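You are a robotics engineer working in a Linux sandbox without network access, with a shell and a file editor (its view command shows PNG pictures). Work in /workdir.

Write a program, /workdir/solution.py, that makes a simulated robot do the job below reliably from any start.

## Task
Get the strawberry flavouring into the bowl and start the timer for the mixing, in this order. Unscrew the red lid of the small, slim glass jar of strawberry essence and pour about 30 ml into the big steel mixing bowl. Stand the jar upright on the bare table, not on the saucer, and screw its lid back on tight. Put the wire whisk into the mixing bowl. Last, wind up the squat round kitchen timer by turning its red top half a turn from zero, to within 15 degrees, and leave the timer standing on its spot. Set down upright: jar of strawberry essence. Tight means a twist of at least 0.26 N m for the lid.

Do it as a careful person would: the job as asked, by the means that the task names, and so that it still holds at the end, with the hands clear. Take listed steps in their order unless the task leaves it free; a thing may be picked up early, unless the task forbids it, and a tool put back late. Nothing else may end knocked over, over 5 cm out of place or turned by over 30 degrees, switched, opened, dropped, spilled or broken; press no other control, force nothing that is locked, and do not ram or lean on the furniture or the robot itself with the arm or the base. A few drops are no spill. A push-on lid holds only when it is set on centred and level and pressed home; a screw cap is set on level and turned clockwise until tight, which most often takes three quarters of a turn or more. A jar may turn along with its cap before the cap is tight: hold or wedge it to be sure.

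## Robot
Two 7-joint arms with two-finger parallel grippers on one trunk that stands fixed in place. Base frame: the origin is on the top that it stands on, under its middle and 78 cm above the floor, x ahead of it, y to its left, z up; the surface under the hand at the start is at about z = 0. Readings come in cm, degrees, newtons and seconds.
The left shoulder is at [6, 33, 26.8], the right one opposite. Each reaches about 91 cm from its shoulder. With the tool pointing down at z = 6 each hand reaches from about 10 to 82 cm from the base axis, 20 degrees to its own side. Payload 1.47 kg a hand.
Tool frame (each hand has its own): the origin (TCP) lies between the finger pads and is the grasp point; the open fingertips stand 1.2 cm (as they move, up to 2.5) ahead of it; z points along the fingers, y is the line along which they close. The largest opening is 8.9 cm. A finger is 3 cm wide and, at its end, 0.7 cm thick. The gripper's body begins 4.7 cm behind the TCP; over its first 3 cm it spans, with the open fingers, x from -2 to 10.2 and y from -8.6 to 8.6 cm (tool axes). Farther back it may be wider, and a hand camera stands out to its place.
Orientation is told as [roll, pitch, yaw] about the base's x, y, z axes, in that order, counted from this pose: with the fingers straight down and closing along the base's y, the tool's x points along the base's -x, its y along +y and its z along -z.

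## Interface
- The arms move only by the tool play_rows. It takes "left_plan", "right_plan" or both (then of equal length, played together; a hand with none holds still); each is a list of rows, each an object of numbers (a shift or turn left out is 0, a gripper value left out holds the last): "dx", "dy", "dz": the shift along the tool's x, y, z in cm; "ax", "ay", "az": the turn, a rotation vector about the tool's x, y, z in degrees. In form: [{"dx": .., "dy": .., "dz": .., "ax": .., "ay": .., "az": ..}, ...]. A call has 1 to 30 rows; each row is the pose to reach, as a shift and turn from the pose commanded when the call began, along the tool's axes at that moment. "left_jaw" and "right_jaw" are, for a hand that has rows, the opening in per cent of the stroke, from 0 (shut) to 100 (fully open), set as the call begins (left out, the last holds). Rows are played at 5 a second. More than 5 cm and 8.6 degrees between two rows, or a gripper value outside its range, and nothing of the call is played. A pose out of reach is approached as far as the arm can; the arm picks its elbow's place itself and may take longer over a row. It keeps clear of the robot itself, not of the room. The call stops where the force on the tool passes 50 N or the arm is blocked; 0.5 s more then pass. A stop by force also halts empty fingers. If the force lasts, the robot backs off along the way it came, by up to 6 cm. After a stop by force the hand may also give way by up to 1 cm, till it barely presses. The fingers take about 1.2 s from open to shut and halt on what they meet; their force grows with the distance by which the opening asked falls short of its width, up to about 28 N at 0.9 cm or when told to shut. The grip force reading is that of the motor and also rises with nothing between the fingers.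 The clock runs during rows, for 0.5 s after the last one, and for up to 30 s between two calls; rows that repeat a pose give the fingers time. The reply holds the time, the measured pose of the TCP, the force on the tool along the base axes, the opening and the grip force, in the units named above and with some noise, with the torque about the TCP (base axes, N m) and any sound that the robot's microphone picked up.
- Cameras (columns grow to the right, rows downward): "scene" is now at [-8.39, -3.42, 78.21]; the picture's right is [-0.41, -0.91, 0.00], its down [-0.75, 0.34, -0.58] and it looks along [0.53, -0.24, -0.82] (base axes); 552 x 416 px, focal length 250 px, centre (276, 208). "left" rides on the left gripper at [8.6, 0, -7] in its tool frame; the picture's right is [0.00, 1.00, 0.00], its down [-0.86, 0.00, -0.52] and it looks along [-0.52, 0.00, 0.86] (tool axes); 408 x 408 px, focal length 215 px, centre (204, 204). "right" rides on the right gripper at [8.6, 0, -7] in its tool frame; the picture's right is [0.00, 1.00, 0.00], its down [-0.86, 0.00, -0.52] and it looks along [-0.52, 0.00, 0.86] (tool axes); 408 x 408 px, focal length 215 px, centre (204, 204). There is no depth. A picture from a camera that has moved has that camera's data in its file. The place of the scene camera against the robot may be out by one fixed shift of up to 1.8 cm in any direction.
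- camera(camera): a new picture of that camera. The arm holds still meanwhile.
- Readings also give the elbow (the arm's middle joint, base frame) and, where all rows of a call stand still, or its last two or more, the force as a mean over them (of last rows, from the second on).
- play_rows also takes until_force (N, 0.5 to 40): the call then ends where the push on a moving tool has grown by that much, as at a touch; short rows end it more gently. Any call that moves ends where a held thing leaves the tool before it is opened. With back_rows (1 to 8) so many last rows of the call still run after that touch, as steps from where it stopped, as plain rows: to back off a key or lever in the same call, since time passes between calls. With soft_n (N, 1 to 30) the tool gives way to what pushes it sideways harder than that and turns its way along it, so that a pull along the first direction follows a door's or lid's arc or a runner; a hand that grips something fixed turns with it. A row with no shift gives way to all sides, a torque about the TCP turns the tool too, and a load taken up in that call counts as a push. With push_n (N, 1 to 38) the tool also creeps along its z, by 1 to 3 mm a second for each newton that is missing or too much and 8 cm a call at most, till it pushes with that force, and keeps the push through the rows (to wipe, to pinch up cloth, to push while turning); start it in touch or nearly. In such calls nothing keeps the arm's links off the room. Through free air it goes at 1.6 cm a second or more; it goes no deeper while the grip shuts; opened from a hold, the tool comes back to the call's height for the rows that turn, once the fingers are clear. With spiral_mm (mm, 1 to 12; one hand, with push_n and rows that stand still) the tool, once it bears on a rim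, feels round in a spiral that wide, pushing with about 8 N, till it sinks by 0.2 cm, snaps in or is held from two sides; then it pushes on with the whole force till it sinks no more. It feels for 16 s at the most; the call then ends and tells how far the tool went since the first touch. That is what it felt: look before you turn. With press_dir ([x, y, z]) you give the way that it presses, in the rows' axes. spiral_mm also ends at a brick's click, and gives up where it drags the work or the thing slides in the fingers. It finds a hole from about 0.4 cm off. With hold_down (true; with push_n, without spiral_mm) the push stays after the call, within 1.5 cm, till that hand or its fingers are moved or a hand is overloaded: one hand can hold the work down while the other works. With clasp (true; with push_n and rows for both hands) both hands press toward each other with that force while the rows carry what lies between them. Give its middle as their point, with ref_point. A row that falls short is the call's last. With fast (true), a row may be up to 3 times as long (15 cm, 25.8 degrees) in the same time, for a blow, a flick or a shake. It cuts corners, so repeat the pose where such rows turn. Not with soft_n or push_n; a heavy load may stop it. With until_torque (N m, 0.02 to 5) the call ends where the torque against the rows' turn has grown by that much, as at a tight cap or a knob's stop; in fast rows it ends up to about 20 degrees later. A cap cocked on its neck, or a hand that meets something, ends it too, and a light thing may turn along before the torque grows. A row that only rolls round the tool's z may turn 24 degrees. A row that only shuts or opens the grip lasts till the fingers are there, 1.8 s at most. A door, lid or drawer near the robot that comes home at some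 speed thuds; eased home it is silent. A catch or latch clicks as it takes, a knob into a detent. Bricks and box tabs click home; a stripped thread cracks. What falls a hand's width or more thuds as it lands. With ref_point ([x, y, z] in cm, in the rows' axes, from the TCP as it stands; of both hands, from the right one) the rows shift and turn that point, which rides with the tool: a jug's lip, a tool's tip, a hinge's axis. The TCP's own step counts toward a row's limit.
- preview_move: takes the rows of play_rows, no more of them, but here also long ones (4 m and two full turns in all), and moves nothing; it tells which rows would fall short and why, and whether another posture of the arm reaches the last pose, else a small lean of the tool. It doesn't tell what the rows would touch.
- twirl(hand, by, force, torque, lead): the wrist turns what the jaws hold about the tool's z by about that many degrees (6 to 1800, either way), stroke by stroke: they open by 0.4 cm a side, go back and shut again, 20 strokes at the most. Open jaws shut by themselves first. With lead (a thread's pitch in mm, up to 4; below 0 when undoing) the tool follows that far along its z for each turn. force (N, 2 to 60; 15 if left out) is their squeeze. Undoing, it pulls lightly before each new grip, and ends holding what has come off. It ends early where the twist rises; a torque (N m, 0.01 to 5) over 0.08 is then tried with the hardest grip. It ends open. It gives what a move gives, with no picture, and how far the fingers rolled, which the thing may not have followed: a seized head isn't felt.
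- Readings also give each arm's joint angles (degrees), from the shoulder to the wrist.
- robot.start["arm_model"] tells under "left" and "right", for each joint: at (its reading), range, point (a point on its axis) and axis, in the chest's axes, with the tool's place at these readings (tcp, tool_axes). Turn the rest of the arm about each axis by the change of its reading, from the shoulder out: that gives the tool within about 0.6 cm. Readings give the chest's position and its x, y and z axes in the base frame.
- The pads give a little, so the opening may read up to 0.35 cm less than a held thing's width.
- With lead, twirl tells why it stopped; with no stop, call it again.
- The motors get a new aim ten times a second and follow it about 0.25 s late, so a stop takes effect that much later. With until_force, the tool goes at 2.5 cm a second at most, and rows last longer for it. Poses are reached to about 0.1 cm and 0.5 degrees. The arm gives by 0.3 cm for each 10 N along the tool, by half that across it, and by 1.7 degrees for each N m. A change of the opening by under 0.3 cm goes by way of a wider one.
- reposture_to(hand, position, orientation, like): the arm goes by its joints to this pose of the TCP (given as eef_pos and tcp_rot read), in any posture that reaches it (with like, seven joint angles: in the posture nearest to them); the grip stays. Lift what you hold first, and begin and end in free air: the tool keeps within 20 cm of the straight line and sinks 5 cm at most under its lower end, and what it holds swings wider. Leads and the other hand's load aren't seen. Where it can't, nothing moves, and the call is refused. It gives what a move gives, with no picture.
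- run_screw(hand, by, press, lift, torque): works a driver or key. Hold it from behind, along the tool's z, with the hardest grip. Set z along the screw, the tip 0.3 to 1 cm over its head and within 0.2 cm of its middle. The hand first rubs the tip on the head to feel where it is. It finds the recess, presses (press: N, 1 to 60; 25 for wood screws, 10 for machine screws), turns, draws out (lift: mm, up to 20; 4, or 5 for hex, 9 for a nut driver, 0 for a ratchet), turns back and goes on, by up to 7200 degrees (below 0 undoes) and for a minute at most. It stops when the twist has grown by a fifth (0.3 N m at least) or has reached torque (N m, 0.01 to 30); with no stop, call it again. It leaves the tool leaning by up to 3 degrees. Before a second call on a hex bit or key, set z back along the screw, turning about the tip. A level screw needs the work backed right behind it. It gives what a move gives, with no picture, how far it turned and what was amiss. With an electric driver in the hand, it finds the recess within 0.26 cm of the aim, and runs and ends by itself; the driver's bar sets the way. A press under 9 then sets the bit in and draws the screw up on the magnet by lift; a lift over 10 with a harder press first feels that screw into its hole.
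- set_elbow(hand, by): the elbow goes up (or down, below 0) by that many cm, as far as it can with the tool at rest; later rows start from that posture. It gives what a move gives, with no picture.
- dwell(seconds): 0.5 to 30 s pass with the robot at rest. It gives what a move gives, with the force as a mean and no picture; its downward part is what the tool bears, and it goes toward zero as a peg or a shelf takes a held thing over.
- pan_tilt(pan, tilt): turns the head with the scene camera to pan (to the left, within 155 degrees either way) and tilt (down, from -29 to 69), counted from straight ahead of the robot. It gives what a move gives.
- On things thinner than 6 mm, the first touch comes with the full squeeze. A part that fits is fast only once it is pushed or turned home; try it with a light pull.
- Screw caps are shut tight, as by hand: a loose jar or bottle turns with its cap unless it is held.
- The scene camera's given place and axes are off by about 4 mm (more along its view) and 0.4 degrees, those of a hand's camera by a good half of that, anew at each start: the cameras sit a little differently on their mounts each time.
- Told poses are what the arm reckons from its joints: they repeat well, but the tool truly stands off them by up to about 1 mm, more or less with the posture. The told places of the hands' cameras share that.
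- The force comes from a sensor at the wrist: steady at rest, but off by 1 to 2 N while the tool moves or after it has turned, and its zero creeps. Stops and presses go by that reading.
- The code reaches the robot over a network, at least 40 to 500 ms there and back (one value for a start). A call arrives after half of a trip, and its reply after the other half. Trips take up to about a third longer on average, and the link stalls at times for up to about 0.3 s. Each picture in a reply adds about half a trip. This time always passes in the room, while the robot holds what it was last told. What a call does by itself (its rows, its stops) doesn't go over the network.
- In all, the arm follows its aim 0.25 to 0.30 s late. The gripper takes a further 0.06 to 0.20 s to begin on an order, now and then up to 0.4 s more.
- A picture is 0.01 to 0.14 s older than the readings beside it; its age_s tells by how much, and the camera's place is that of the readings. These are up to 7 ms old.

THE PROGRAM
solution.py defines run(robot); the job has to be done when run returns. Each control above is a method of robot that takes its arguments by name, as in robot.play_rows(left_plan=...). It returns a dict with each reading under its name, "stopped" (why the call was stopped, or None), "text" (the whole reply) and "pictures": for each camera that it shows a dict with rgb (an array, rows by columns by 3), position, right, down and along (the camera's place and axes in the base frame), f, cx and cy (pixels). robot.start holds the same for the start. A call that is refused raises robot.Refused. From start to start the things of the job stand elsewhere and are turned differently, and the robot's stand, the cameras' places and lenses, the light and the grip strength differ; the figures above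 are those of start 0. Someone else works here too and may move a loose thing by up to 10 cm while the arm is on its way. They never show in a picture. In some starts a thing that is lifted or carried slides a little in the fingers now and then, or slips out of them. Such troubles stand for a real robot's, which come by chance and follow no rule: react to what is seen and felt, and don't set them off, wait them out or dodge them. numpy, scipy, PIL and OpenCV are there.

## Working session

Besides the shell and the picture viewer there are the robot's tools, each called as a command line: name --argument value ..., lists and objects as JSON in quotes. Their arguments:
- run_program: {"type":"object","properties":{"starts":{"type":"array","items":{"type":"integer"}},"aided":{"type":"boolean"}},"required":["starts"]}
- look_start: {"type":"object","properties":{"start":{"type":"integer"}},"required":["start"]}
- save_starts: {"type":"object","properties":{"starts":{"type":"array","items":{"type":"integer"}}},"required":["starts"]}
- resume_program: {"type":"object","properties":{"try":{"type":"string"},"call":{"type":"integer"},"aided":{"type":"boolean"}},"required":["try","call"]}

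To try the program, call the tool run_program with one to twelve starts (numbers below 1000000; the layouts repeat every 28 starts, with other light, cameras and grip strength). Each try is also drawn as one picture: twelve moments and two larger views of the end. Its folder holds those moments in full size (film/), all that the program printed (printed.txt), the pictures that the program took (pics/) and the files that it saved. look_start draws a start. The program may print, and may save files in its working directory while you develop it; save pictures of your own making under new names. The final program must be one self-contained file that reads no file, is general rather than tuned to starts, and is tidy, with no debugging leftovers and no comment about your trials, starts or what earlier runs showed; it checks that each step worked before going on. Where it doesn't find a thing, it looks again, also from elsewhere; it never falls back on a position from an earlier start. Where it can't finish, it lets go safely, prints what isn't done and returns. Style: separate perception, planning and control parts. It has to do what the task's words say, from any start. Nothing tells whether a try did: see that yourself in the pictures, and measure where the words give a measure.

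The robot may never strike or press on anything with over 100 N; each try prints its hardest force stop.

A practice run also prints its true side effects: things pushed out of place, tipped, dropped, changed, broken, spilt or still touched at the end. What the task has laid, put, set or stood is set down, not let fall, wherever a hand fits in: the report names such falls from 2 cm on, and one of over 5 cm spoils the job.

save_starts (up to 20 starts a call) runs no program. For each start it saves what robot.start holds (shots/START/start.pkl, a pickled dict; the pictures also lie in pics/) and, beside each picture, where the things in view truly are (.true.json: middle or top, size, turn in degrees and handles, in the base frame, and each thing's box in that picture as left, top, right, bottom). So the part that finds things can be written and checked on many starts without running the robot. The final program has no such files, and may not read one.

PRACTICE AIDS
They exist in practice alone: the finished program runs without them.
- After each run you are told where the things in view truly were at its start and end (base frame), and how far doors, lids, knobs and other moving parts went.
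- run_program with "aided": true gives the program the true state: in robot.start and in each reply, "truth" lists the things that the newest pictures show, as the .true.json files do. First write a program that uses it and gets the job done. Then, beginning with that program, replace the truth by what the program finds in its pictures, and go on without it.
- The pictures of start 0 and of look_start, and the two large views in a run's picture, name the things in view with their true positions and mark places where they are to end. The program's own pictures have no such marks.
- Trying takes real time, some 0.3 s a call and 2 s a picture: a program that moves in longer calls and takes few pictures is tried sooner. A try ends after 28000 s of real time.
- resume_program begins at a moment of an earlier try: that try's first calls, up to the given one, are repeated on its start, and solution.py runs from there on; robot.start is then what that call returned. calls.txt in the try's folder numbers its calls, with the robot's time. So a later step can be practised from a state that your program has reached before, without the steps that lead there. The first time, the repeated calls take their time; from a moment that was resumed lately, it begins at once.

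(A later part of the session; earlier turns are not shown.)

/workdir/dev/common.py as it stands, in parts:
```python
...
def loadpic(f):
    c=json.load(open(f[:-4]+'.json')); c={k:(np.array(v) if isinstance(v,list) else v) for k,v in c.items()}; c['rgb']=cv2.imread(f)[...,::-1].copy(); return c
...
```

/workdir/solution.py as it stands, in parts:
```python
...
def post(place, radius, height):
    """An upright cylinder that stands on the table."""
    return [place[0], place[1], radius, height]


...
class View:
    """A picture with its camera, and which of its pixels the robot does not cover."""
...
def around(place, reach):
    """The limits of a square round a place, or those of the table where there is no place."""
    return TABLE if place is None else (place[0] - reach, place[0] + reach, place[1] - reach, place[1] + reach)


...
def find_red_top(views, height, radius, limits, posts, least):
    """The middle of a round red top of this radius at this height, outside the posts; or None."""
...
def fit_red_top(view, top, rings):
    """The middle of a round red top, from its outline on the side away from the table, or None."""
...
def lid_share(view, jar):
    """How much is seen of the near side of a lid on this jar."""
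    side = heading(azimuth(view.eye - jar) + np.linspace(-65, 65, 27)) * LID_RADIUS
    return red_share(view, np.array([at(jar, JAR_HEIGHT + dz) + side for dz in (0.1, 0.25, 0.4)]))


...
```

run_program --starts '[180,181,182,183,184,185,186,187,188,189,190,191]'

```text
start 180: the program ran to its end; ended at 500 s after 246 calls; force stops 0; side effects: none; picture: runs/033_start180/film.png
truly, at the start (base frame, cm): jar of strawberry essence middle [30.0, -27.4, 5.6], turned -90.0 degrees; steel mixing bowl middle [54.1, -21.6, 6.3], turned -87.0 degrees; work table top [32.0, 20.0, 0.0], turned -90.0 degrees; whisk middle [55.0, 7.8, 2.7], turned 0.0 degrees; dial middle [24.3, -9.4, 4.8], turned to 0.0 degrees (shut 0.0, open 355.0); lid middle [30.0, -27.4, 10.1], turned -90.0 degrees; rose middle [39.8, -41.2, 4.0], turned -90.0 degrees; leafy cutting middle [39.9, -44.3, 4.3], turned -90.0 degrees; saucer middle [30.0, -27.4, 1.0], turned -90.0 degrees; small glass middle [40.0, -42.0, 2.3], turned -90.0 degrees; kitchen timer middle [24.3, -9.4, 1.7], turned 53.0 degrees; lid middle [70.5, 13.6, 26.8], turned -90.0 degrees; sieve middle [36.6, 21.1, 2.7], turned -146.0 degrees; glass plate middle [41.2, 22.9, 1.1], turned -90.0 degrees
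truly, at the end (base frame, cm): jar of strawberry essence middle [27.4, 2.0, 5.0], turned -93.0 degrees; steel mixing bowl middle [54.1, -21.6, 6.3], turned -87.0 degrees; whisk middle [48.9, -22.7, 9.7], turned 12.0 degrees; dial middle [24.3, -9.4, 4.8], turned to 180.4 degrees (shut 0.0, open 355.0); lid middle [27.4, 2.0, 9.5], turned -91.0 degrees; rose middle [39.8, -41.2, 4.0], turned -90.0 degrees; kitchen timer middle [24.3, -9.4, 1.7], turned 52.0 degrees; leafy cutting middle [39.9, -44.3, 4.3], turned -90.0 degrees; small glass middle [40.0, -42.0, 2.3], turned -90.0 degrees; saucer middle [30.0, -27.4, 1.0], turned -90.0 degrees
truly, parts that move: dial turns from 0 (shut) to 355 (open) degrees: 0 at the start, 0 to 180.9 on the way, 180.4 at the end

start 181: the program ran to its end; ended at 421 s after 206 calls; force stops 0; side effects: none; picture: runs/033_start181/film.png
truly, at the start (base frame, cm): jar of strawberry essence middle [38.5, -23.0, 5.6], turned -90.0 degrees; steel mixing bowl middle [68.0, -21.2, 6.3], turned 0.0 degrees; work table top [37.0, 20.0, 0.0], turned -90.0 degrees; whisk middle [63.4, 12.2, 2.7], turned 0.0 degrees; dial middle [26.4, -0.4, 4.8], turned to 0.0 degrees (shut 0.0, open 355.0); lid middle [38.5, -23.0, 10.1], turned -90.0 degrees; saucer middle [38.5, -23.0, 1.0], turned -90.0 degrees; rose middle [44.8, -41.2, 4.0], turned -90.0 degrees; leafy cutting middle [44.9, -44.3, 4.3], turned -90.0 degrees
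truly, at the end (base frame, cm): jar of strawberry essence middle [46.9, -13.1, 5.0], turned -93.0 degrees; steel mixing bowl middle [68.0, -21.2, 6.3], turned 0.0 degrees; work table top [37.0, 20.0, 0.0], turned -90.0 degrees; whisk middle [62.9, -19.5, 9.8], turned -15.0 degrees; dial middle [26.5, -0.4, 4.8], turned to 180.0 degrees (shut 0.0, open 355.0); kitchen timer middle [26.5, -0.4, 1.7], turned -96.0 degrees; lid middle [46.9, -13.1, 9.5], turned -30.0 degrees; sieve middle [45.1, 25.6, 2.7], turned -146.0 degrees; glass plate middle [49.7, 27.4, 1.1], turned -90.0 degrees; spoon middle [48.5, 51.5, 0.9], turned 6.0 degrees; saucer middle [38.5, -23.0, 1.0], turned -90.0 degrees; lid middle [79.0, 18.0, 26.8], turned -90.0 degrees; teaspoon middle [51.5, 58.5, 0.7], turned -6.0 degrees
truly, parts that move: dial turns from 0 (shut) to 355 (open) degrees: 0 at the start, 0 to 180.6 on the way, 180 at the end

start 182: the program ran to its end; ended at 440 s after 217 calls; force stops 0; side effects: none; picture: runs/033_start182/film.png
truly, at the start (base frame, cm): jar of strawberry essence middle [30.0, -25.9, 5.6], turned -90.0 degrees; steel mixing bowl middle [54.0, -17.9, 6.3], turned -90.0 degrees; work table top [32.0, 20.0, 0.0], turned -90.0 degrees; whisk middle [55.0, 9.3, 2.7], turned 0.0 degrees; dial middle [35.4, -6.0, 4.8], turned to 0.0 degrees (shut 0.0, open 355.0); lid middle [30.0, -25.9, 10.1], turned -90.0 degrees; lid middle [70.5, 15.1, 26.8], turned -90.0 degrees; rose middle [39.8, -41.2, 4.0], turned -90.0 degrees; leafy cutting middle [39.9, -44.3, 4.3], turned -90.0 degrees; saucer middle [30.0, -25.9, 1.0], turned -90.0 degrees; small glass middle [40.0, -42.0, 2.3], turned -90.0 degrees; sunflower oil bottle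 middle [70.5, 15.1, 13.7], turned -90.0 degrees; kitchen timer middle [35.4, -6.0, 1.7], turned -162.0 degrees; dish of oil middle [67.0, 2.1, 2.3], turned -90.0 degrees; sieve middle [36.6, 22.7, 2.7], turned -146.0 degrees; glass plate middle [41.2, 24.5, 1.1], turned -90.0 degrees
truly, at the end (base frame, cm): jar of strawberry essence middle [14.1, -2.5, 5.0], turned -86.0 degrees; steel mixing bowl middle [54.0, -17.9, 6.3], turned -90.0 degrees; work table top [32.0, 20.0, 0.0], turned -90.0 degrees; whisk middle [48.8, -18.8, 9.9], turned 17.0 degrees; dial middle [35.4, -6.0, 4.8], turned to 180.0 degrees (shut 0.0, open 355.0); kitchen timer middle [35.4, -6.0, 1.7], turned -163.0 degrees; lid middle [14.1, -2.5, 9.5], turned -67.0 degrees; sieve middle [36.6, 22.7, 2.7], turned -146.0 degrees; glass plate middle [41.2, 24.5, 1.1], turned -90.0 degrees; spoon middle [40.0, 48.6, 0.9], turned 6.0 degrees; lid middle [70.5, 15.1, 26.8], turned -90.0 degrees; saucer middle [30.0, -25.9, 1.0], turned -90.0 degrees; lid middle [69.0, 35.1, 9.5], turned -85.0 degrees; pastry brush middle [60.0, 39.1, 0.6], turned -90.0 degrees; lid middle [71.5, 27.1, 9.5], turned -100.0 degrees; baking powder jar middle [69.0, 35.1, 5.0], turned -85.0 degrees
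truly, parts that move: dial turns from 0 (shut) to 355 (open) degrees: 0 at the start, 0 to 180.8 on the way, 180 at the end

start 183: the program ran to its end; ended at 463 s after 224 calls; force stops 0; side effects: none; picture: runs/033_start183/film.png
truly, at the start (base frame, cm): jar of strawberry essence middle [30.0, -27.6, 5.6], turned -90.0 degrees; steel mixing bowl middle [55.4, -21.4, 6.3], turned -173.0 degrees; work table top [32.0, 20.0, 0.0], turned -90.0 degrees; whisk middle [55.0, 7.7, 2.7], turned 0.0 degrees; dial middle [21.1, -6.2, 4.8], turned to 0.0 degrees (shut 0.0, open 355.0); lid middle [30.0, -27.6, 10.1], turned -90.0 degrees; lid middle [70.5, 13.4, 26.8], turned -90.0 degrees; rose middle [39.8, -41.2, 4.0], turned -90.0 degrees; leafy cutting middle [39.9, -44.3, 4.3], turned -90.0 degrees; sunflower oil bottle middle [70.5, 13.4, 13.7], turned -90.0 degrees; saucer middle [30.0, -27.6, 1.0], turned -90.0 degrees; small glass middle [40.0, -42.0, 2.3], turned -90.0 degrees; sieve middle [36.6, 21.0, 2.7], turned -146.0 degrees; dish of oil middle [67.0, 0.4, 2.3], turned -90.0 degrees; glass plate middle [41.2, 22.8, 1.1], turned -90.0 degrees; lid middle [71.5, 25.4, 9.5], turned -100.0 degrees
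truly, at the end (base frame, cm): jar of strawberry essence middle [41.0, -8.6, 5.0], turned -91.0 degrees; steel mixing bowl middle [55.4, -21.4, 6.3], turned -173.0 degrees; work table top [32.0, 20.0, 0.0], turned -90.0 degrees; whisk middle [50.0, -22.0, 9.8], turned 13.0 degrees; dial middle [21.0, -6.3, 4.8], turned to 179.6 degrees (shut 0.0, open 355.0); lid middle [41.0, -8.6, 9.5], turned -41.0 degrees; rose middle [39.8, -41.2, 4.0], turned -90.0 degrees; kitchen timer middle [21.0, -6.3, 1.7], turned -19.0 degrees; leafy cutting middle [39.9, -44.3, 4.3], turned -90.0 degrees; small glass middle [40.0, -42.0, 2.3], turned -90.0 degrees; saucer middle [30.0, -27.6, 1.0], turned -90.0 degrees
truly, parts that move: dial turns from 0 (shut) to 355 (open) degrees: 0 at the start, 0 to 180.5 on the way, 179.6 at the end

start 184: the program ran to its end; ended at 455 s after 226 calls; force stops 0; side effects: none; picture: runs/033_start184/film.png
truly, at the start (base frame, cm): jar of strawberry essence middle [30.0, -26.6, 5.6], turned -90.0 degrees; steel mixing bowl middle [54.0, -18.6, 6.3], turned -90.0 degrees; work table top [32.0, 20.0, 0.0], turned -90.0 degrees; whisk middle [55.0, 8.6, 2.7], turned 0.0 degrees; dial middle [35.4, -12.7, 4.8], turned to 0.0 degrees (shut 0.0, open 355.0); lid middle [30.0, -26.6, 10.1], turned -90.0 degrees; rose middle [39.8, -41.2, 4.0], turned -90.0 degrees; lid middle [70.5, 14.4, 26.8], turned -90.0 degrees; leafy cutting middle [39.9, -44.3, 4.3], turned -90.0 degrees; saucer middle [30.0, -26.6, 1.0], turned -90.0 degrees; small glass middle [40.0, -42.0, 2.3], turned -90.0 degrees; kitchen timer middle [35.4, -12.7, 1.7], turned -177.0 degrees
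truly, at the end (base frame, cm): jar of strawberry essence middle [18.3, -4.1, 5.0], turned -88.0 degrees; steel mixing bowl middle [54.0, -18.6, 6.3], turned -90.0 degrees; work table top [32.0, 20.0, 0.0], turned -90.0 degrees; whisk middle [50.2, -22.5, 9.8], turned 40.0 degrees; dial middle [35.3, -12.6, 4.8], turned to 179.7 degrees (shut 0.0, open 355.0); lid middle [18.3, -4.1, 9.5], turned -105.0 degrees; kitchen timer middle [35.3, -12.6, 1.7], turned -179.0 degrees; saucer middle [30.0, -26.6, 1.0], turned -90.0 degrees; sieve middle [36.6, 22.0, 2.7], turned -146.0 degrees; spoon middle [40.0, 47.9, 0.9], turned 6.0 degrees; glass plate middle [41.2, 23.8, 1.1], turned -90.0 degrees; lid middle [70.5, 14.4, 26.8], turned -90.0 degrees; lid middle [69.0, 34.4, 9.5], turned -85.0 degrees; rose middle [39.8, -41.2, 4.0], turned -90.0 degrees; pastry brush middle [60.0, 38.4, 0.6], turned -90.0 degrees; leafy cutting middle [39.9, -44.3, 4.3], turned -90.0 degrees
truly, parts that move: dial turns from 0 (shut) to 355 (open) degrees: 0 at the start, 0 to 180.8 on the way, 179.7 at the end

start 185: the program ran to its end; ended at 435 s after 204 calls; force stops 0; side effects: none; picture: runs/033_start185/film.png
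truly, at the start (base frame, cm): jar of strawberry essence middle [27.3, -23.0, 5.6], turned -90.0 degrees; steel mixing bowl middle [63.5, -17.7, 6.3], turned 101.0 degrees; work table top [32.0, 20.0, 0.0], turned -90.0 degrees; whisk middle [52.3, 12.2, 2.7], turned 0.0 degrees; dial middle [26.9, -3.5, 4.8], turned to 0.0 degrees (shut 0.0, open 355.0); lid middle [27.3, -23.0, 10.1], turned -90.0 degrees; lid middle [67.8, 18.0, 26.8], turned -90.0 degrees; saucer middle [27.3, -23.0, 1.0], turned -90.0 degrees; rose middle [39.8, -41.2, 4.0], turned -90.0 degrees; leafy cutting middle [39.9, -44.3, 4.3], turned -90.0 degrees; kitchen timer middle [26.9, -3.5, 1.7], turned -172.0 degrees; small glass middle [40.0, -42.0, 2.3], turned -90.0 degrees; sunflower oil bottle middle [67.8, 18.0, 13.7], turned -90.0 degrees
truly, at the end (base frame, cm): jar of strawberry essence middle [38.0, -16.2, 5.0], turned -91.0 degrees; steel mixing bowl middle [63.5, -17.7, 6.3], turned 101.0 degrees; work table top [32.0, 20.0, 0.0], turned -90.0 degrees; whisk middle [58.1, -17.2, 9.8], turned -11.0 degrees; dial middle [26.9, -3.6, 4.8], turned to 181.4 degrees (shut 0.0, open 355.0); lid middle [38.0, -16.2, 9.5], turned -80.0 degrees; kitchen timer middle [26.9, -3.6, 1.7], turned -173.0 degrees; lid middle [67.8, 18.0, 26.8], turned -90.0 degrees; sieve middle [34.0, 25.6, 2.7], turned -146.0 degrees; glass plate middle [38.6, 27.4, 1.1], turned -90.0 degrees; lid middle [66.3, 38.0, 9.5], turned -85.0 degrees; saucer middle [27.3, -23.0, 1.0], turned -90.0 degrees; spoon middle [37.3, 51.5, 0.9], turned 6.0 degrees; lid middle [68.8, 30.0, 9.5], turned -100.0 degrees; pastry brush middle [57.3, 42.0, 0.6], turned -90.0 degrees; baking powder jar middle [66.3, 38.0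, 5.0], turned -85.0 degrees
truly, parts that move: dial turns from 0 (shut) to 355 (open) degrees: 0 at the start, 0 to 182 on the way, 181.4 at the end

start 186: the program ran to its end; ended at 428 s after 203 calls; force stops 0; side effects: none; picture: runs/033_start186/film.png
truly, at the start (base frame, cm): jar of strawberry essence middle [35.0, -23.7, 5.6], turned -90.0 degrees; steel mixing bowl middle [58.9, -16.6, 6.3], turned -85.0 degrees; work table top [37.0, 25.0, 0.0], turned -90.0 degrees; whisk middle [60.0, 11.5, 2.7], turned 0.0 degrees; dial middle [37.9, -5.2, 4.8], turned to 0.0 degrees (shut 0.0, open 355.0); lid middle [35.0, -23.7, 10.1], turned -90.0 degrees; kitchen timer middle [37.9, -5.2, 1.7], turned -54.0 degrees; sieve middle [41.6, 24.8, 2.7], turned -146.0 degrees; glass plate middle [46.2, 26.6, 1.1], turned -90.0 degrees; rose middle [44.8, -36.2, 4.0], turned -90.0 degrees; saucer middle [35.0, -23.7, 1.0], turned -90.0 degrees; leafy cutting middle [44.9, -39.3, 4.3], turned -90.0 degrees; sunflower oil bottle middle [75.5, 17.3, 13.7], turned -90.0 degrees
truly, at the end (base frame, cm): jar of strawberry essence middle [16.8, -1.1, 5.0], turned -89.0 degrees; steel mixing bowl middle [58.9, -16.6, 6.3], turned -85.0 degrees; work table top [37.0, 25.0, 0.0], turned -90.0 degrees; whisk middle [54.0, -18.4, 9.8], turned 16.0 degrees; dial middle [37.7, -5.4, 4.8], turned to 179.5 degrees (shut 0.0, open 355.0); kitchen timer middle [37.7, -5.4, 1.7], turned -56.0 degrees; lid middle [16.8, -1.1, 9.5], turned -142.0 degrees; sieve middle [41.6, 24.8, 2.7], turned -146.0 degrees; saucer middle [35.0, -23.7, 1.0], turned -90.0 degrees; glass plate middle [46.2, 26.6, 1.1], turned -90.0 degrees; spoon middle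 [45.0, 50.8, 0.9], turned 6.0 degrees; lid middle [75.5, 17.3, 26.8], turned -90.0 degrees; egg middle [27.5, 57.9, 3.1], turned -87.0 degrees; rose middle [44.8, -36.2, 4.0], turned -90.0 degrees; measuring cup middle [26.9, 63.0, 2.9], turned 106.0 degrees; teaspoon middle [48.0, 57.8, 0.7], turned -6.0 degrees
truly, parts that move: dial turns from 0 (shut) to 355 (open) degrees: 0 at the start, 0 to 181.3 on the way, 179.5 at the end

start 187: the program ran to its end; ended at 504 s after 270 calls; force stops 0; side effects: none; picture: runs/033_start187/film.png
truly, at the start (base frame, cm): jar of strawberry essence middle [26.8, -23.0, 5.6], turned -90.0 degrees; steel mixing bowl middle [60.9, -22.2, 6.3], turned -89.0 degrees; work table top [32.0, 20.0, 0.0], turned -90.0 degrees; whisk middle [51.7, 12.2, 2.7], turned 0.0 degrees; dial middle [7.6, -19.2, 4.8], turned to 0.0 degrees (shut 0.0, open 355.0); lid middle [67.3, 18.0, 26.8], turned -90.0 degrees; lid middle [26.8, -23.0, 10.1], turned -90.0 degrees; sieve middle [33.4, 25.6, 2.7], turned -146.0 degrees; sunflower oil bottle middle [67.3, 18.0, 13.7], turned -90.0 degrees; glass plate middle [38.0, 27.4, 1.1], turned -90.0 degrees; dish of oil middle [63.8, 5.0, 2.3], turned -90.0 degrees; saucer middle [26.8, -23.0, 1.0], turned -90.0 degrees
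truly, at the end (base frame, cm): jar of strawberry essence middle [24.4, -7.0, 5.0], turned -92.0 degrees; steel mixing bowl middle [60.9, -22.2, 6.3], turned -89.0 degrees; work table top [32.0, 20.0, 0.0], turned -90.0 degrees; whisk middle [55.7, -23.3, 9.7], turned 11.0 degrees; dial middle [7.7, -19.2, 4.8], turned to 178.6 degrees (shut 0.0, open 355.0); lid middle [24.4, -7.0, 9.5], turned -100.0 degrees; rose middle [39.8, -41.2, 4.0], turned -90.0 degrees; kitchen timer middle [7.7, -19.2, 1.7], turned -24.0 degrees; leafy cutting middle [39.9, -44.3, 4.3], turned -90.0 degrees; saucer middle [26.8, -23.0, 1.0], turned -90.0 degrees
truly, parts that move: dial turns from 0 (shut) to 355 (open) degrees: 0 at the start, 0 to 179.2 on the way, 178.6 at the end

start 188: the program ran to its end; ended at 410 s after 203 calls; force stops 0; side effects: none; picture: runs/033_start188/film.png
truly, at the start (base frame, cm): jar of strawberry essence middle [35.0, -14.8, 5.6], turned -90.0 degrees; steel mixing bowl middle [70.8, -7.1, 6.3], turned -83.0 degrees; work table top [37.0, 25.0, 0.0], turned -90.0 degrees; whisk middle [60.0, 20.4, 2.7], turned 0.0 degrees; dial middle [42.7, 10.9, 4.8], turned to 0.0 degrees (shut 0.0, open 355.0); lid middle [35.0, -14.8, 10.1], turned -90.0 degrees; kitchen timer middle [42.7, 10.9, 1.7], turned -178.0 degrees; saucer middle [35.0, -14.8, 1.0], turned -90.0 degrees; sieve middle [41.7, 33.8, 2.7], turned -146.0 degrees; rose middle [44.8, -36.2, 4.0], turned -90.0 degrees; glass plate middle [46.2, 35.6, 1.1], turned -90.0 degrees; leafy cutting middle [44.9, -39.3, 4.3], turned -90.0 degrees
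truly, at the end (base frame, cm): jar of strawberry essence middle [20.1, 0.5, 5.0], turned -89.0 degrees; steel mixing bowl middle [70.8, -7.1, 6.3], turned -83.0 degrees; work table top [37.0, 25.0, 0.0], turned -90.0 degrees; whisk middle [66.0, -9.0, 9.8], turned 21.0 degrees; dial middle [42.8, 11.0, 4.8], turned to 181.4 degrees (shut 0.0, open 355.0); rose middle [44.8, -36.2, 4.0], turned -90.0 degrees; kitchen timer middle [42.8, 11.0, 1.7], turned -179.0 degrees; leafy cutting middle [44.9, -39.3, 4.3], turned -90.0 degrees; lid middle [20.1, 0.5, 9.5], turned -58.0 degrees; small glass middle [45.0, -37.0, 2.3], turned -90.0 degrees; sieve middle [41.7, 33.8, 2.7], turned -146.0 degrees; glass plate middle [46.2, 35.6, 1.1], turned -90.0 degrees; saucer middle [35.0, -14.8, 1.0], turned -90.0 degrees; sunflower oil bottle middle [75.5, 26.2, 13.7], turned -90.0 degrees; dish of oil middle [72.0, 13.2, 2.3], turned -90.0 degrees
truly, parts that move: dial turns from 0 (shut) to 355 (open) degrees: 0 at the start, 0 to 182.2 on the way, 181.4 at the end

start 189: the program ran to its end; ended at 408 s after 215 calls; force stops 0; side effects: none; picture: runs/033_start189/film.png
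truly, at the start (base frame, cm): jar of strawberry essence middle [35.0, -15.6, 5.6], turned -90.0 degrees; steel mixing bowl middle [69.3, -12.0, 6.3], turned 29.0 degrees; work table top [37.0, 25.0, 0.0], turned -90.0 degrees; whisk middle [60.0, 19.6, 2.7], turned 0.0 degrees; dial middle [26.4, 2.4, 4.8], turned to 0.0 degrees (shut 0.0, open 355.0); lid middle [35.0, -15.6, 10.1], turned -90.0 degrees; saucer middle [35.0, -15.6, 1.0], turned -90.0 degrees; kitchen timer middle [26.4, 2.4, 1.7], turned -49.0 degrees; rose middle [44.8, -36.2, 4.0], turned -90.0 degrees; lid middle [75.5, 25.4, 26.8], turned -90.0 degrees; leafy cutting middle [44.9, -39.3, 4.3], turned -90.0 degrees
truly, at the end (base frame, cm): jar of strawberry essence middle [45.4, -8.6, 5.0], turned -95.0 degrees; steel mixing bowl middle [69.3, -12.0, 6.3], turned 29.0 degrees; work table top [37.0, 25.0, 0.0], turned -90.0 degrees; whisk middle [64.0, -11.3, 9.8], turned -8.0 degrees; dial middle [26.2, 2.3, 4.8], turned to 178.5 degrees (shut 0.0, open 355.0); rose middle [44.8, -36.2, 4.0], turned -90.0 degrees; leafy cutting middle [44.9, -39.3, 4.3], turned -90.0 degrees; kitchen timer middle [26.2, 2.3, 1.7], turned -53.0 degrees; lid middle [45.4, -8.6, 9.5], turned -81.0 degrees; small glass middle [45.0, -37.0, 2.3], turned -90.0 degrees; saucer middle [35.0, -15.6, 1.0], turned -90.0 degrees
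truly, parts that move: dial turns from 0 (shut) to 355 (open) degrees: 0 at the start, 0 to 179 on the way, 178.5 at the end

start 190: the program ran to its end; ended at 434 s after 210 calls; force stops 0; side effects: none; picture: runs/033_start190/film.png
truly, at the start (base frame, cm): jar of strawberry essence middle [35.0, -24.6, 5.6], turned -90.0 degrees; steel mixing bowl middle [59.0, -16.6, 6.3], turned -90.0 degrees; work table top [37.0, 25.0, 0.0], turned -90.0 degrees; whisk middle [60.0, 10.6, 2.7], turned 0.0 degrees; dial middle [18.7, -13.0, 4.8], turned to 0.0 degrees (shut 0.0, open 355.0); lid middle [35.0, -24.6, 10.1], turned -90.0 degrees; rose middle [44.8, -36.2, 4.0], turned -90.0 degrees; leafy cutting middle [44.9, -39.3, 4.3], turned -90.0 degrees; saucer middle [35.0, -24.6, 1.0], turned -90.0 degrees; small glass middle [45.0, -37.0, 2.3], turned -90.0 degrees; kitchen timer middle [18.7, -13.0, 1.7], turned -163.0 degrees
truly, at the end (base frame, cm): jar of strawberry essence middle [30.6, -3.9, 5.0], turned -90.0 degrees; steel mixing bowl middle [59.0, -16.6, 6.3], turned -90.0 degrees; work table top [37.0, 25.0, 0.0], turned -90.0 degrees; whisk middle [53.8, -15.5, 9.8], turned -8.0 degrees; dial middle [18.2, -13.1, 4.8], turned to 175.9 degrees (shut 0.0, open 355.0); lid middle [30.6, -3.9, 9.5], turned -148.0 degrees; rose middle [44.8, -36.2, 4.0], turned -90.0 degrees; kitchen timer middle [18.2, -13.1, 1.7], turned -169.0 degrees; leafy cutting middle [44.9, -39.3, 4.3], turned -90.0 degrees; small glass middle [45.0, -37.0, 2.3], turned -90.0 degrees; saucer middle [35.0, -24.6, 1.0], turned -90.0 degrees
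truly, parts that move: dial turns from 0 (shut) to 355 (open) degrees: 0 at the start, 0 to 176.4 on the way, 175.9 at the end

start 191: the program ran to its end; ended at 446 s after 208 calls; force stops 0; side effects: none; picture: runs/033_start191/film.png
truly, at the start (base frame, cm): jar of strawberry essence middle [30.0, -18.0, 5.6], turned -90.0 degrees; steel mixing bowl middle [56.3, -13.3, 6.3], turned -6.0 degrees; work table top [37.0, 25.0, 0.0], turned -90.0 degrees; whisk middle [54.9, 17.2, 2.7], turned 0.0 degrees; dial middle [10.6, 11.0, 4.8], turned to 0.0 degrees (shut 0.0, open 355.0); lid middle [30.0, -18.0, 10.1], turned -90.0 degrees; lid middle [70.5, 23.0, 26.8], turned -90.0 degrees
truly, at the end (base frame, cm): jar of strawberry essence middle [23.0, -3.9, 5.0], turned -91.0 degrees; steel mixing bowl middle [56.3, -13.3, 6.3], turned -6.0 degrees; whisk middle [50.9, -12.4, 9.7], turned -5.0 degrees; dial middle [10.6, 11.0, 4.8], turned to 181.6 degrees (shut 0.0, open 355.0); lid middle [23.0, -3.9, 9.5], turned -146.0 degrees; kitchen timer middle [10.6, 11.0, 1.7], turned -5.0 degrees; sieve middle [36.6, 30.6, 2.7], turned -146.0 degrees; spoon middle [40.0, 56.5, 0.9], turned 6.0 degrees
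truly, parts that move: dial turns from 0 (shut) to 355 (open) degrees: 0 at the start, 0 to 182.2 on the way, 181.6 at the end
```

```bash
cd /workdir; for s in 180 181 182 183 184 185 186 187 188 189 190 191; do echo "== $s: $(cat runs/033_start$s/printed.txt | head -5 | tr '\n' ' ')"; done; ls runs/033_start180 runs/033_start180/film; cat dev/poured.py; cat dev/raw.py
```

```text
== 180: 
== 181: 
== 182: 
== 183: 
== 184: 
== 185: 
== 186: 
== 187: 
== 188: 
== 189: 
== 190: 
== 191: 
runs/033_start180:
calls.txt
film
film.png
pics
printed.txt
solution.py

runs/033_start180/film:
00_0s.png
01_16s.png
02_41s.png
03_75s.png
04_103s.png
05_129s.png
06_169s.png
07_217s.png
08_263s.png
09_332s.png
10_415s.png
11_500s.png
import sys,re,glob,numpy as np
for r in sys.argv[1:]:
    out=[]
    for d in sorted(glob.glob(f'/workdir/runs/{r}_start*')):
        L=open(d+'/log.txt').read().split('\n')
        i=[k for k,l in enumerate(L) if ' dwel ' in l]
        if not i: continue
        i=i[-1]; fz=lambda l: float(re.search(r'F\[([^\]]*)\]',l).group(1).split(',')[2])
        plays=[l for l in L[:i] if ' play ' in l and ' L [' in l]
        out.append(fz(L[i+1])-fz(plays[-2]))
    print(r,np.round(np.array(out)/9.81*1000),'mean g',np.mean(out)/9.81*1000)
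"""raw.py cols scale run_start name name ..."""
import sys,cv2,numpy as np
cols,sc=int(sys.argv[1]),float(sys.argv[2]); d='/workdir/runs/'+sys.argv[3].replace('_','_start'); ims=[]
for n in sys.argv[4:]:
    im=cv2.resize(cv2.imread(f'{d}/pics/{n}.png'),None,fx=sc,fy=sc,interpolation=cv2.INTER_AREA); cv2.putText(im,n,(3,14),0,0.5,(0,255,255),1); ims.append(im)
H=max(i.shape[0] for i in ims); W=max(i.shape[1] for i in ims); rows=-(-len(ims)//cols)
out=np.zeros((rows*H,cols*W,3),np.uint8)
for k,im in enumerate(ims): out[k//cols*H:k//cols*H+im.shape[0],k%cols*W:k%cols*W+im.shape[1]]=im
cv2.imwrite('/tmp/m.png',out)
```

View /workdir/runs/033_start187/film.png

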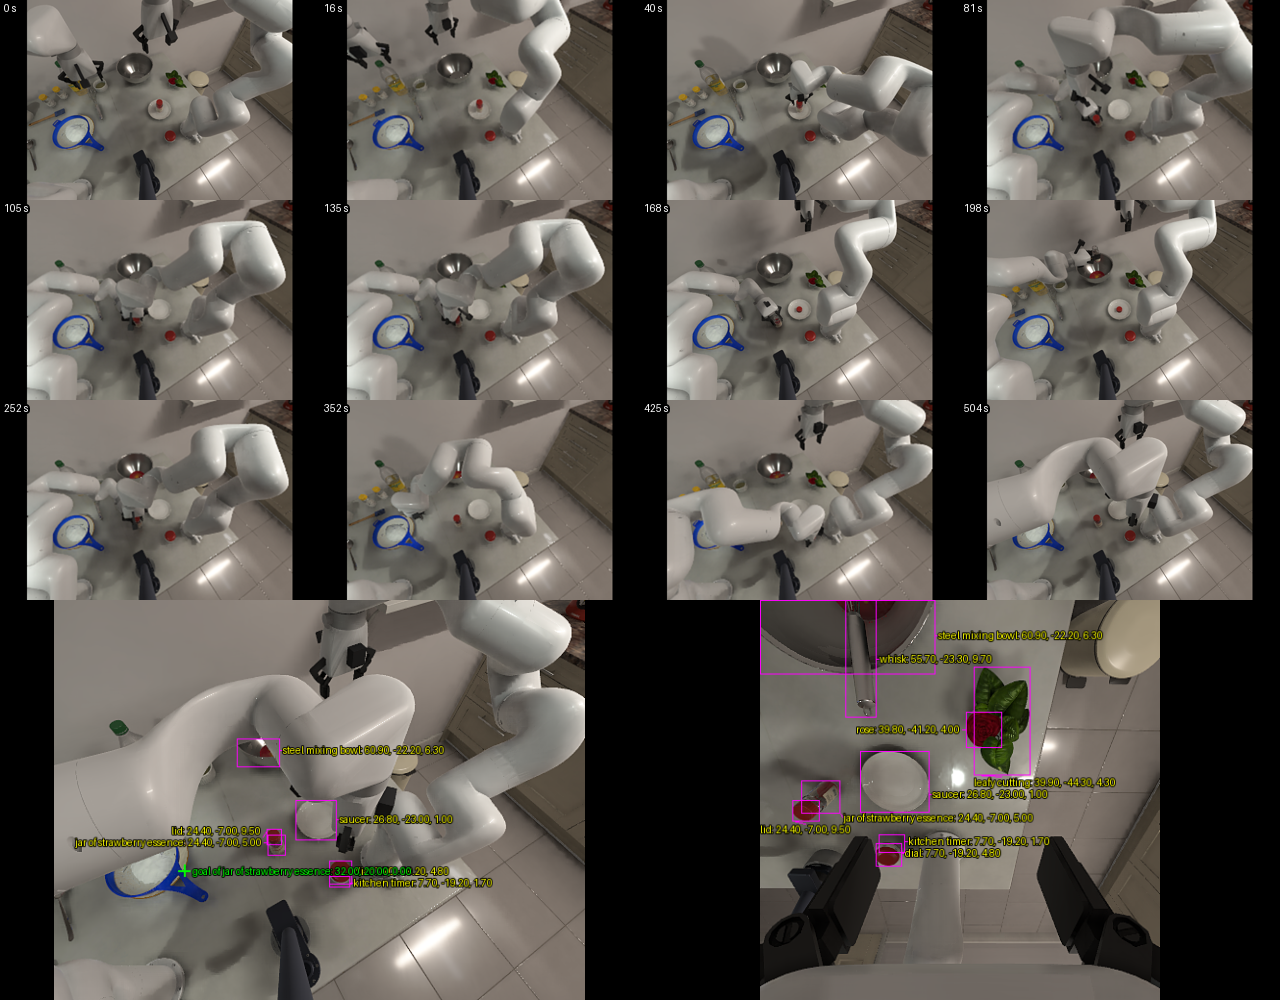

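```bash
cd /workdir; rm -f /tmp/m.png; cat > dev/ends.py <<'E'
"""ends.py run: the whisk-in-bowl picture and the last scene picture of each try"""
import sys,glob,cv2,numpy as np,json,re,os
ims=[]
for d in sorted(glob.glob(f'/workdir/runs/{sys.argv[1]}_start*')):
    f=cv2.imread(d+'/film.png'); im=cv2.resize(f[600:1000,40:1180],None,fx=0.56,fy=0.56,interpolation=cv2.INTER_AREA)
    cv2.putText(im,d[-3:],(3,14),0,0.5,(0,255,255),1); ims.append(im)
H,W=ims[0].shape[:2]; out=np.zeros((-(-len(ims)//2)*H,2*W,3),np.uint8)
for k,im in enumerate(ims): out[k//2*H:k//2*H+H,k%2*W:k%2*W+W]=im
cv2.imwrite('/tmp/m.png',out)
E
python dev/ends.py 033; head -12 runs/033_start180/calls.txt | cut -c1-250; ls runs/033_start180/pics | tr '\n' ' ' | cut -c1-1500
```

```text
1 1.5 s reposture_to
2 2.6 s play_rows
3 4.1 s reposture_to
4 5.2 s play_rows
5 5.3 s camera
6 5.6 s camera
7 5.8 s camera
8 9.8 s reposture_to
9 10.9 s play_rows
10 14.7 s reposture_to
11 15.7 s play_rows
12 15.9 s camera
000_left.json 000_left.png 000_right.json 000_right.png 000_scene.json 000_scene.png 006_left.json 006_left.png 007_right.json 007_right.png 008_scene.json 008_scene.png 014_left.json 014_left.png 015_right.json 015_right.png 023_right.json 023_right.png 025_right.json 025_right.png 028_right.json 028_right.png 030_right.json 030_right.png 031_scene.json 031_scene.png 048_left.json 048_left.png 050_left.json 050_left.png 062_right.json 062_right.png 064_right.json 064_right.png 067_right.json 067_right.png 069_right.json 069_right.png 070_scene.json 070_scene.png 084_left.json 084_left.png 086_left.json 086_left.png 094_right.json 094_right.png 096_right.json 096_right.png 098_right.json 098_right.png 137_left.json 137_left.png 138_left.json 138_left.png 143_right.json 143_right.png 144_scene.json 144_scene.png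 147_left.json 147_left.png 148_right.json 148_right.png 149_scene.json 149_scene.png 154_right.json 154_right.png 155_right.json 155_right.png 156_scene.json 156_scene.png 164_left.json 164_left.png 169_right.json 169_right.png 171_right.json 171_right.png 173_right.json 173_right.png 182_left.json 182_left.png 188_right.json 188_right.png 190_right.json 190_right.png 192_right.json 192_right.png 228_left.json 228_left.png 233_right.json 233_right.png 236_right.json 236_right.png 243_right.json 243_right.png 244_scene.json 244_scene.png 250_right.json 250_right.png 257_left.json 257_left.png 259_left.json 259_left.png 261_left.json 261_left.png 283_left.json 283_left.p
```

View /tmp/m.png

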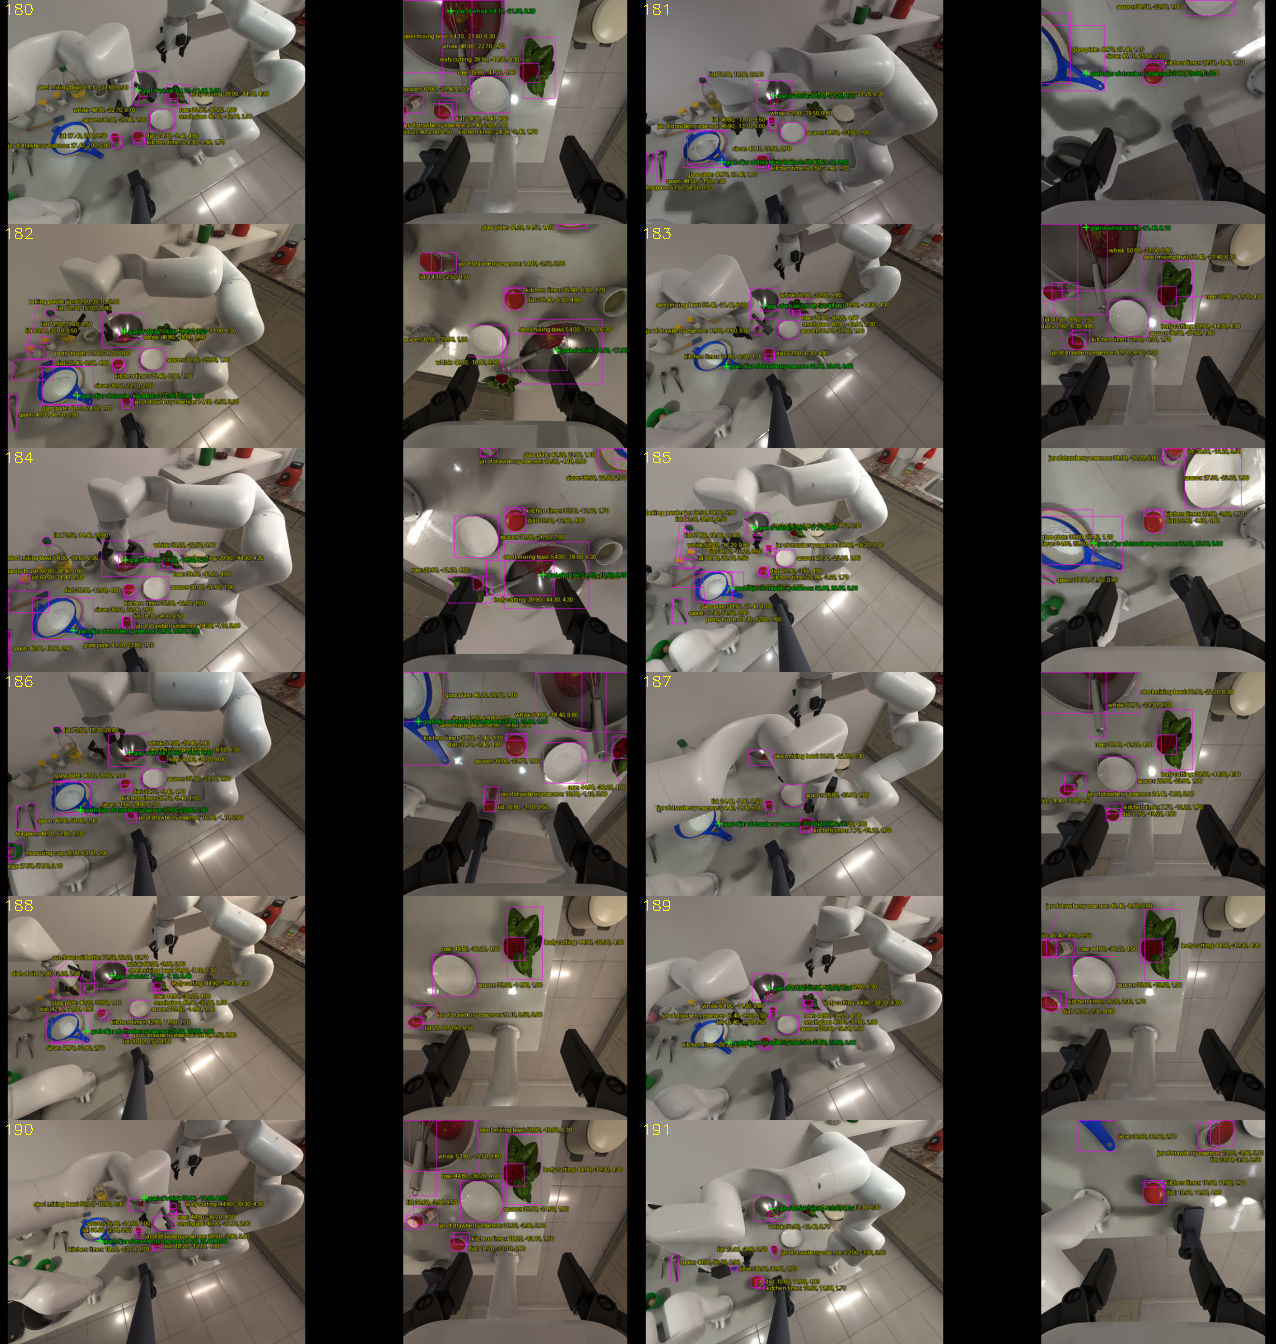

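```bash
cd /workdir; rm -f /tmp/m.png; for d in runs/033_start*; do echo "${d: -3}: $(ls $d/pics/*.png | xargs -n1 basename | sed -E 's/^[0-9]+_(.).*/\1/' | tr -d '\n')"; done; python dev/raw.py 4 0.75 033_180 028_right 030_right 048_left 050_left 062_right 067_right 084_left 086_left; sed -n 28,62p runs/033_start180/calls.txt | tr '\n' ';'
```

```text
180: lrslrslrrrrrsllrrrrsllrrrllrslrsrrslrrrlrrrlrrrsrllll
181: lrslrslrrrrrsllrrrllrslrsrrslrrrlrrrlrrrsrrrrr
182: lrslrslrrrrrsllrrrllrslrsrrslrrrlrrrlrrrsrrrrr
183: lrslrslrrrrrsllrrrllrslrsrrslrrrlrrrlrrrsrllll
184: lrslrslrrrrrsllrrrllrslrsrrslrrrlrrrlrrrsrrrrr
185: lrslrslrrrrrsllrrrllrslrsrrslrrrlrrrlrrrsrrrrr
186: lrslrslrrrrrsllrrrllrslrsrrslrrrlrrrlrrrsrrrrr
187: lrslrslrrrrrsllrrrllrslrsrrslrrrlrrrlrrrsrllll
188: lrslrslrrrrrsllrrrllrslrsrrslrrrlrrrlrrrsrllll
189: lrslrslrrrrrsllrrrllrslrsrrslrrrlrrrlrrrrrsrllll
190: lrslrslrrrrrsllrrrllrslrsrrslrrrlrrrlrrrsrllll
191: lrslrslrrrrrsllrrrllrslrsrrslrrrlrrrlrrrsrrrrr
28 55.8 s play_rows;29 58.4 s play_rows;30 59.6 s play_rows;31 61.1 s play_rows;32 62.5 s play_rows;33 65.3 s reposture_to;34 69.3 s reposture_to;35 73.3 s play_rows;36 75.2 s play_rows;37 75.3 s camera;38 79.9 s play_rows;39 80.0 s camera;40 81.0 s play_rows;41 81.9 s play_rows;42 83.9 s play_rows;43 85.2 s play_rows;44 89.2 s reposture_to;45 91.8 s reposture_to;46 97.8 s play_rows;47 98.9 s play_rows;48 99.0 s camera;49 101.2 s play_rows;50 101.3 s camera;51 103.3 s play_rows;52 103.4 s camera;53 106.0 s play_rows;54 106.1 s camera;55 106.3 s camera;56 109.7 s play_rows;57 112.3 s play_rows;58 114.9 s play_rows;59 116.2 s play_rows;60 117.7 s play_rows;61 119.1 s play_rows;62 121.1 s reposture_to;
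```

View /tmp/m.png

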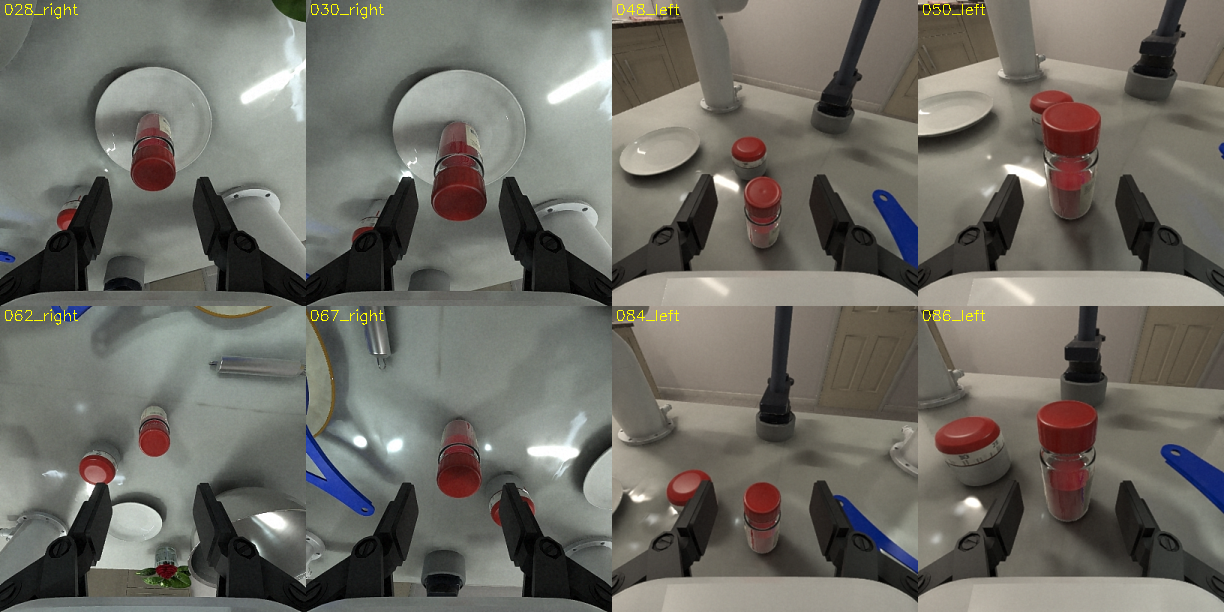

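```bash
cd /workdir; export OMP_NUM_THREADS=1; cat dev/common.py | head -60; cat runs/033_start180/pics/050_left.json | head -c 600
```

```text
import pickle, json, numpy as np, cv2, glob, os
def load(s):
    st=pickle.load(open(f'/workdir/shots/{s}/start.pkl','rb'))
    th={}
    allth=[]
    for c in ['scene','left','right']:
        j=json.load(open(f'/workdir/shots/{s}/pics/000_{c}.true.json'))
        allth=j['things']
    return st, allth
def project(c,P):
    d=np.asarray(P,float)-np.asarray(c['position']); z=d@np.asarray(c['along'])
    return np.stack([c['cx']+c['f']*(d@np.asarray(c['right']))/z, c['cy']+c['f']*(d@np.asarray(c['down']))/z],-1)
def loadpic(f):
    c=json.load(open(f[:-4]+'.json')); c={k:(np.array(v) if isinstance(v,list) else v) for k,v in c.items()}; c['rgb']=cv2.imread(f)[...,::-1].copy(); return c
def sample(c,P,interp=cv2.INTER_CUBIC):
    uv=(project(c,P)-0.5).astype(np.float32)
    return cv2.remap(c['rgb'],uv[...,0],uv[...,1],interp)
{"position": [41.07, 3.25, 15.53], "right": [-0.4974, 0.8675, -0.0012], "down": [0.598, 0.342, -0.7249], "along": [-0.6285, -0.3612, -0.6889], "f": 214.9, "cx": 204.0, "cy": 204.0, "age_s": 0.11}
```

```bash
cd /workdir; export OMP_NUM_THREADS=1; cat > dev/t180.py <<'E'
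import sys; sys.path[:0]=['/workdir','/workdir/dev']
import solution as S, numpy as np
from common import loadpic
d='/workdir/runs/033_start180/pics/'
far=np.array([[0,0,-500,1.0]])
for n in ('048_left','050_left'):
    v=S.View(loadpic(d+n+'.png'),far)
    print(n,v.eye)
    for guess in ([32.0,-2.0],[31.5,-2.0],[32,-2.5]):
        print(guess,S.fit_red_top(v,np.array([*guess,10.4]),S.LID_RINGS), S.lid_share(v,np.array([*guess,10.4])))
    print('find',S.find_red_top([v],10.4,S.LID_RADIUS,S.around((32,-2),13),np.array([S.post((24.3,-9.4),3.1,5.9)]),0.33))
E
python dev/t180.py
```

```text
048_left [41.11  3.43 24.04]
[32.0, -2.0] [33.06785341 -1.45016396 10.4       ] 0.8765432098765432
[31.5, -2.0] None 0.8024691358024691
[32, -2.5] None 0.8148148148148148
find [28.75 -6.   10.4 ]
050_left [41.07  3.25 15.53]
[32.0, -2.0] [31.67444454 -3.82064312 10.4       ] 0.9629629629629629
[31.5, -2.0] None 0.8765432098765432
[32, -2.5] [31.66664334 -3.80819304 10.4       ] 0.9876543209876543
find [34.25 -0.75 10.4 ]
```

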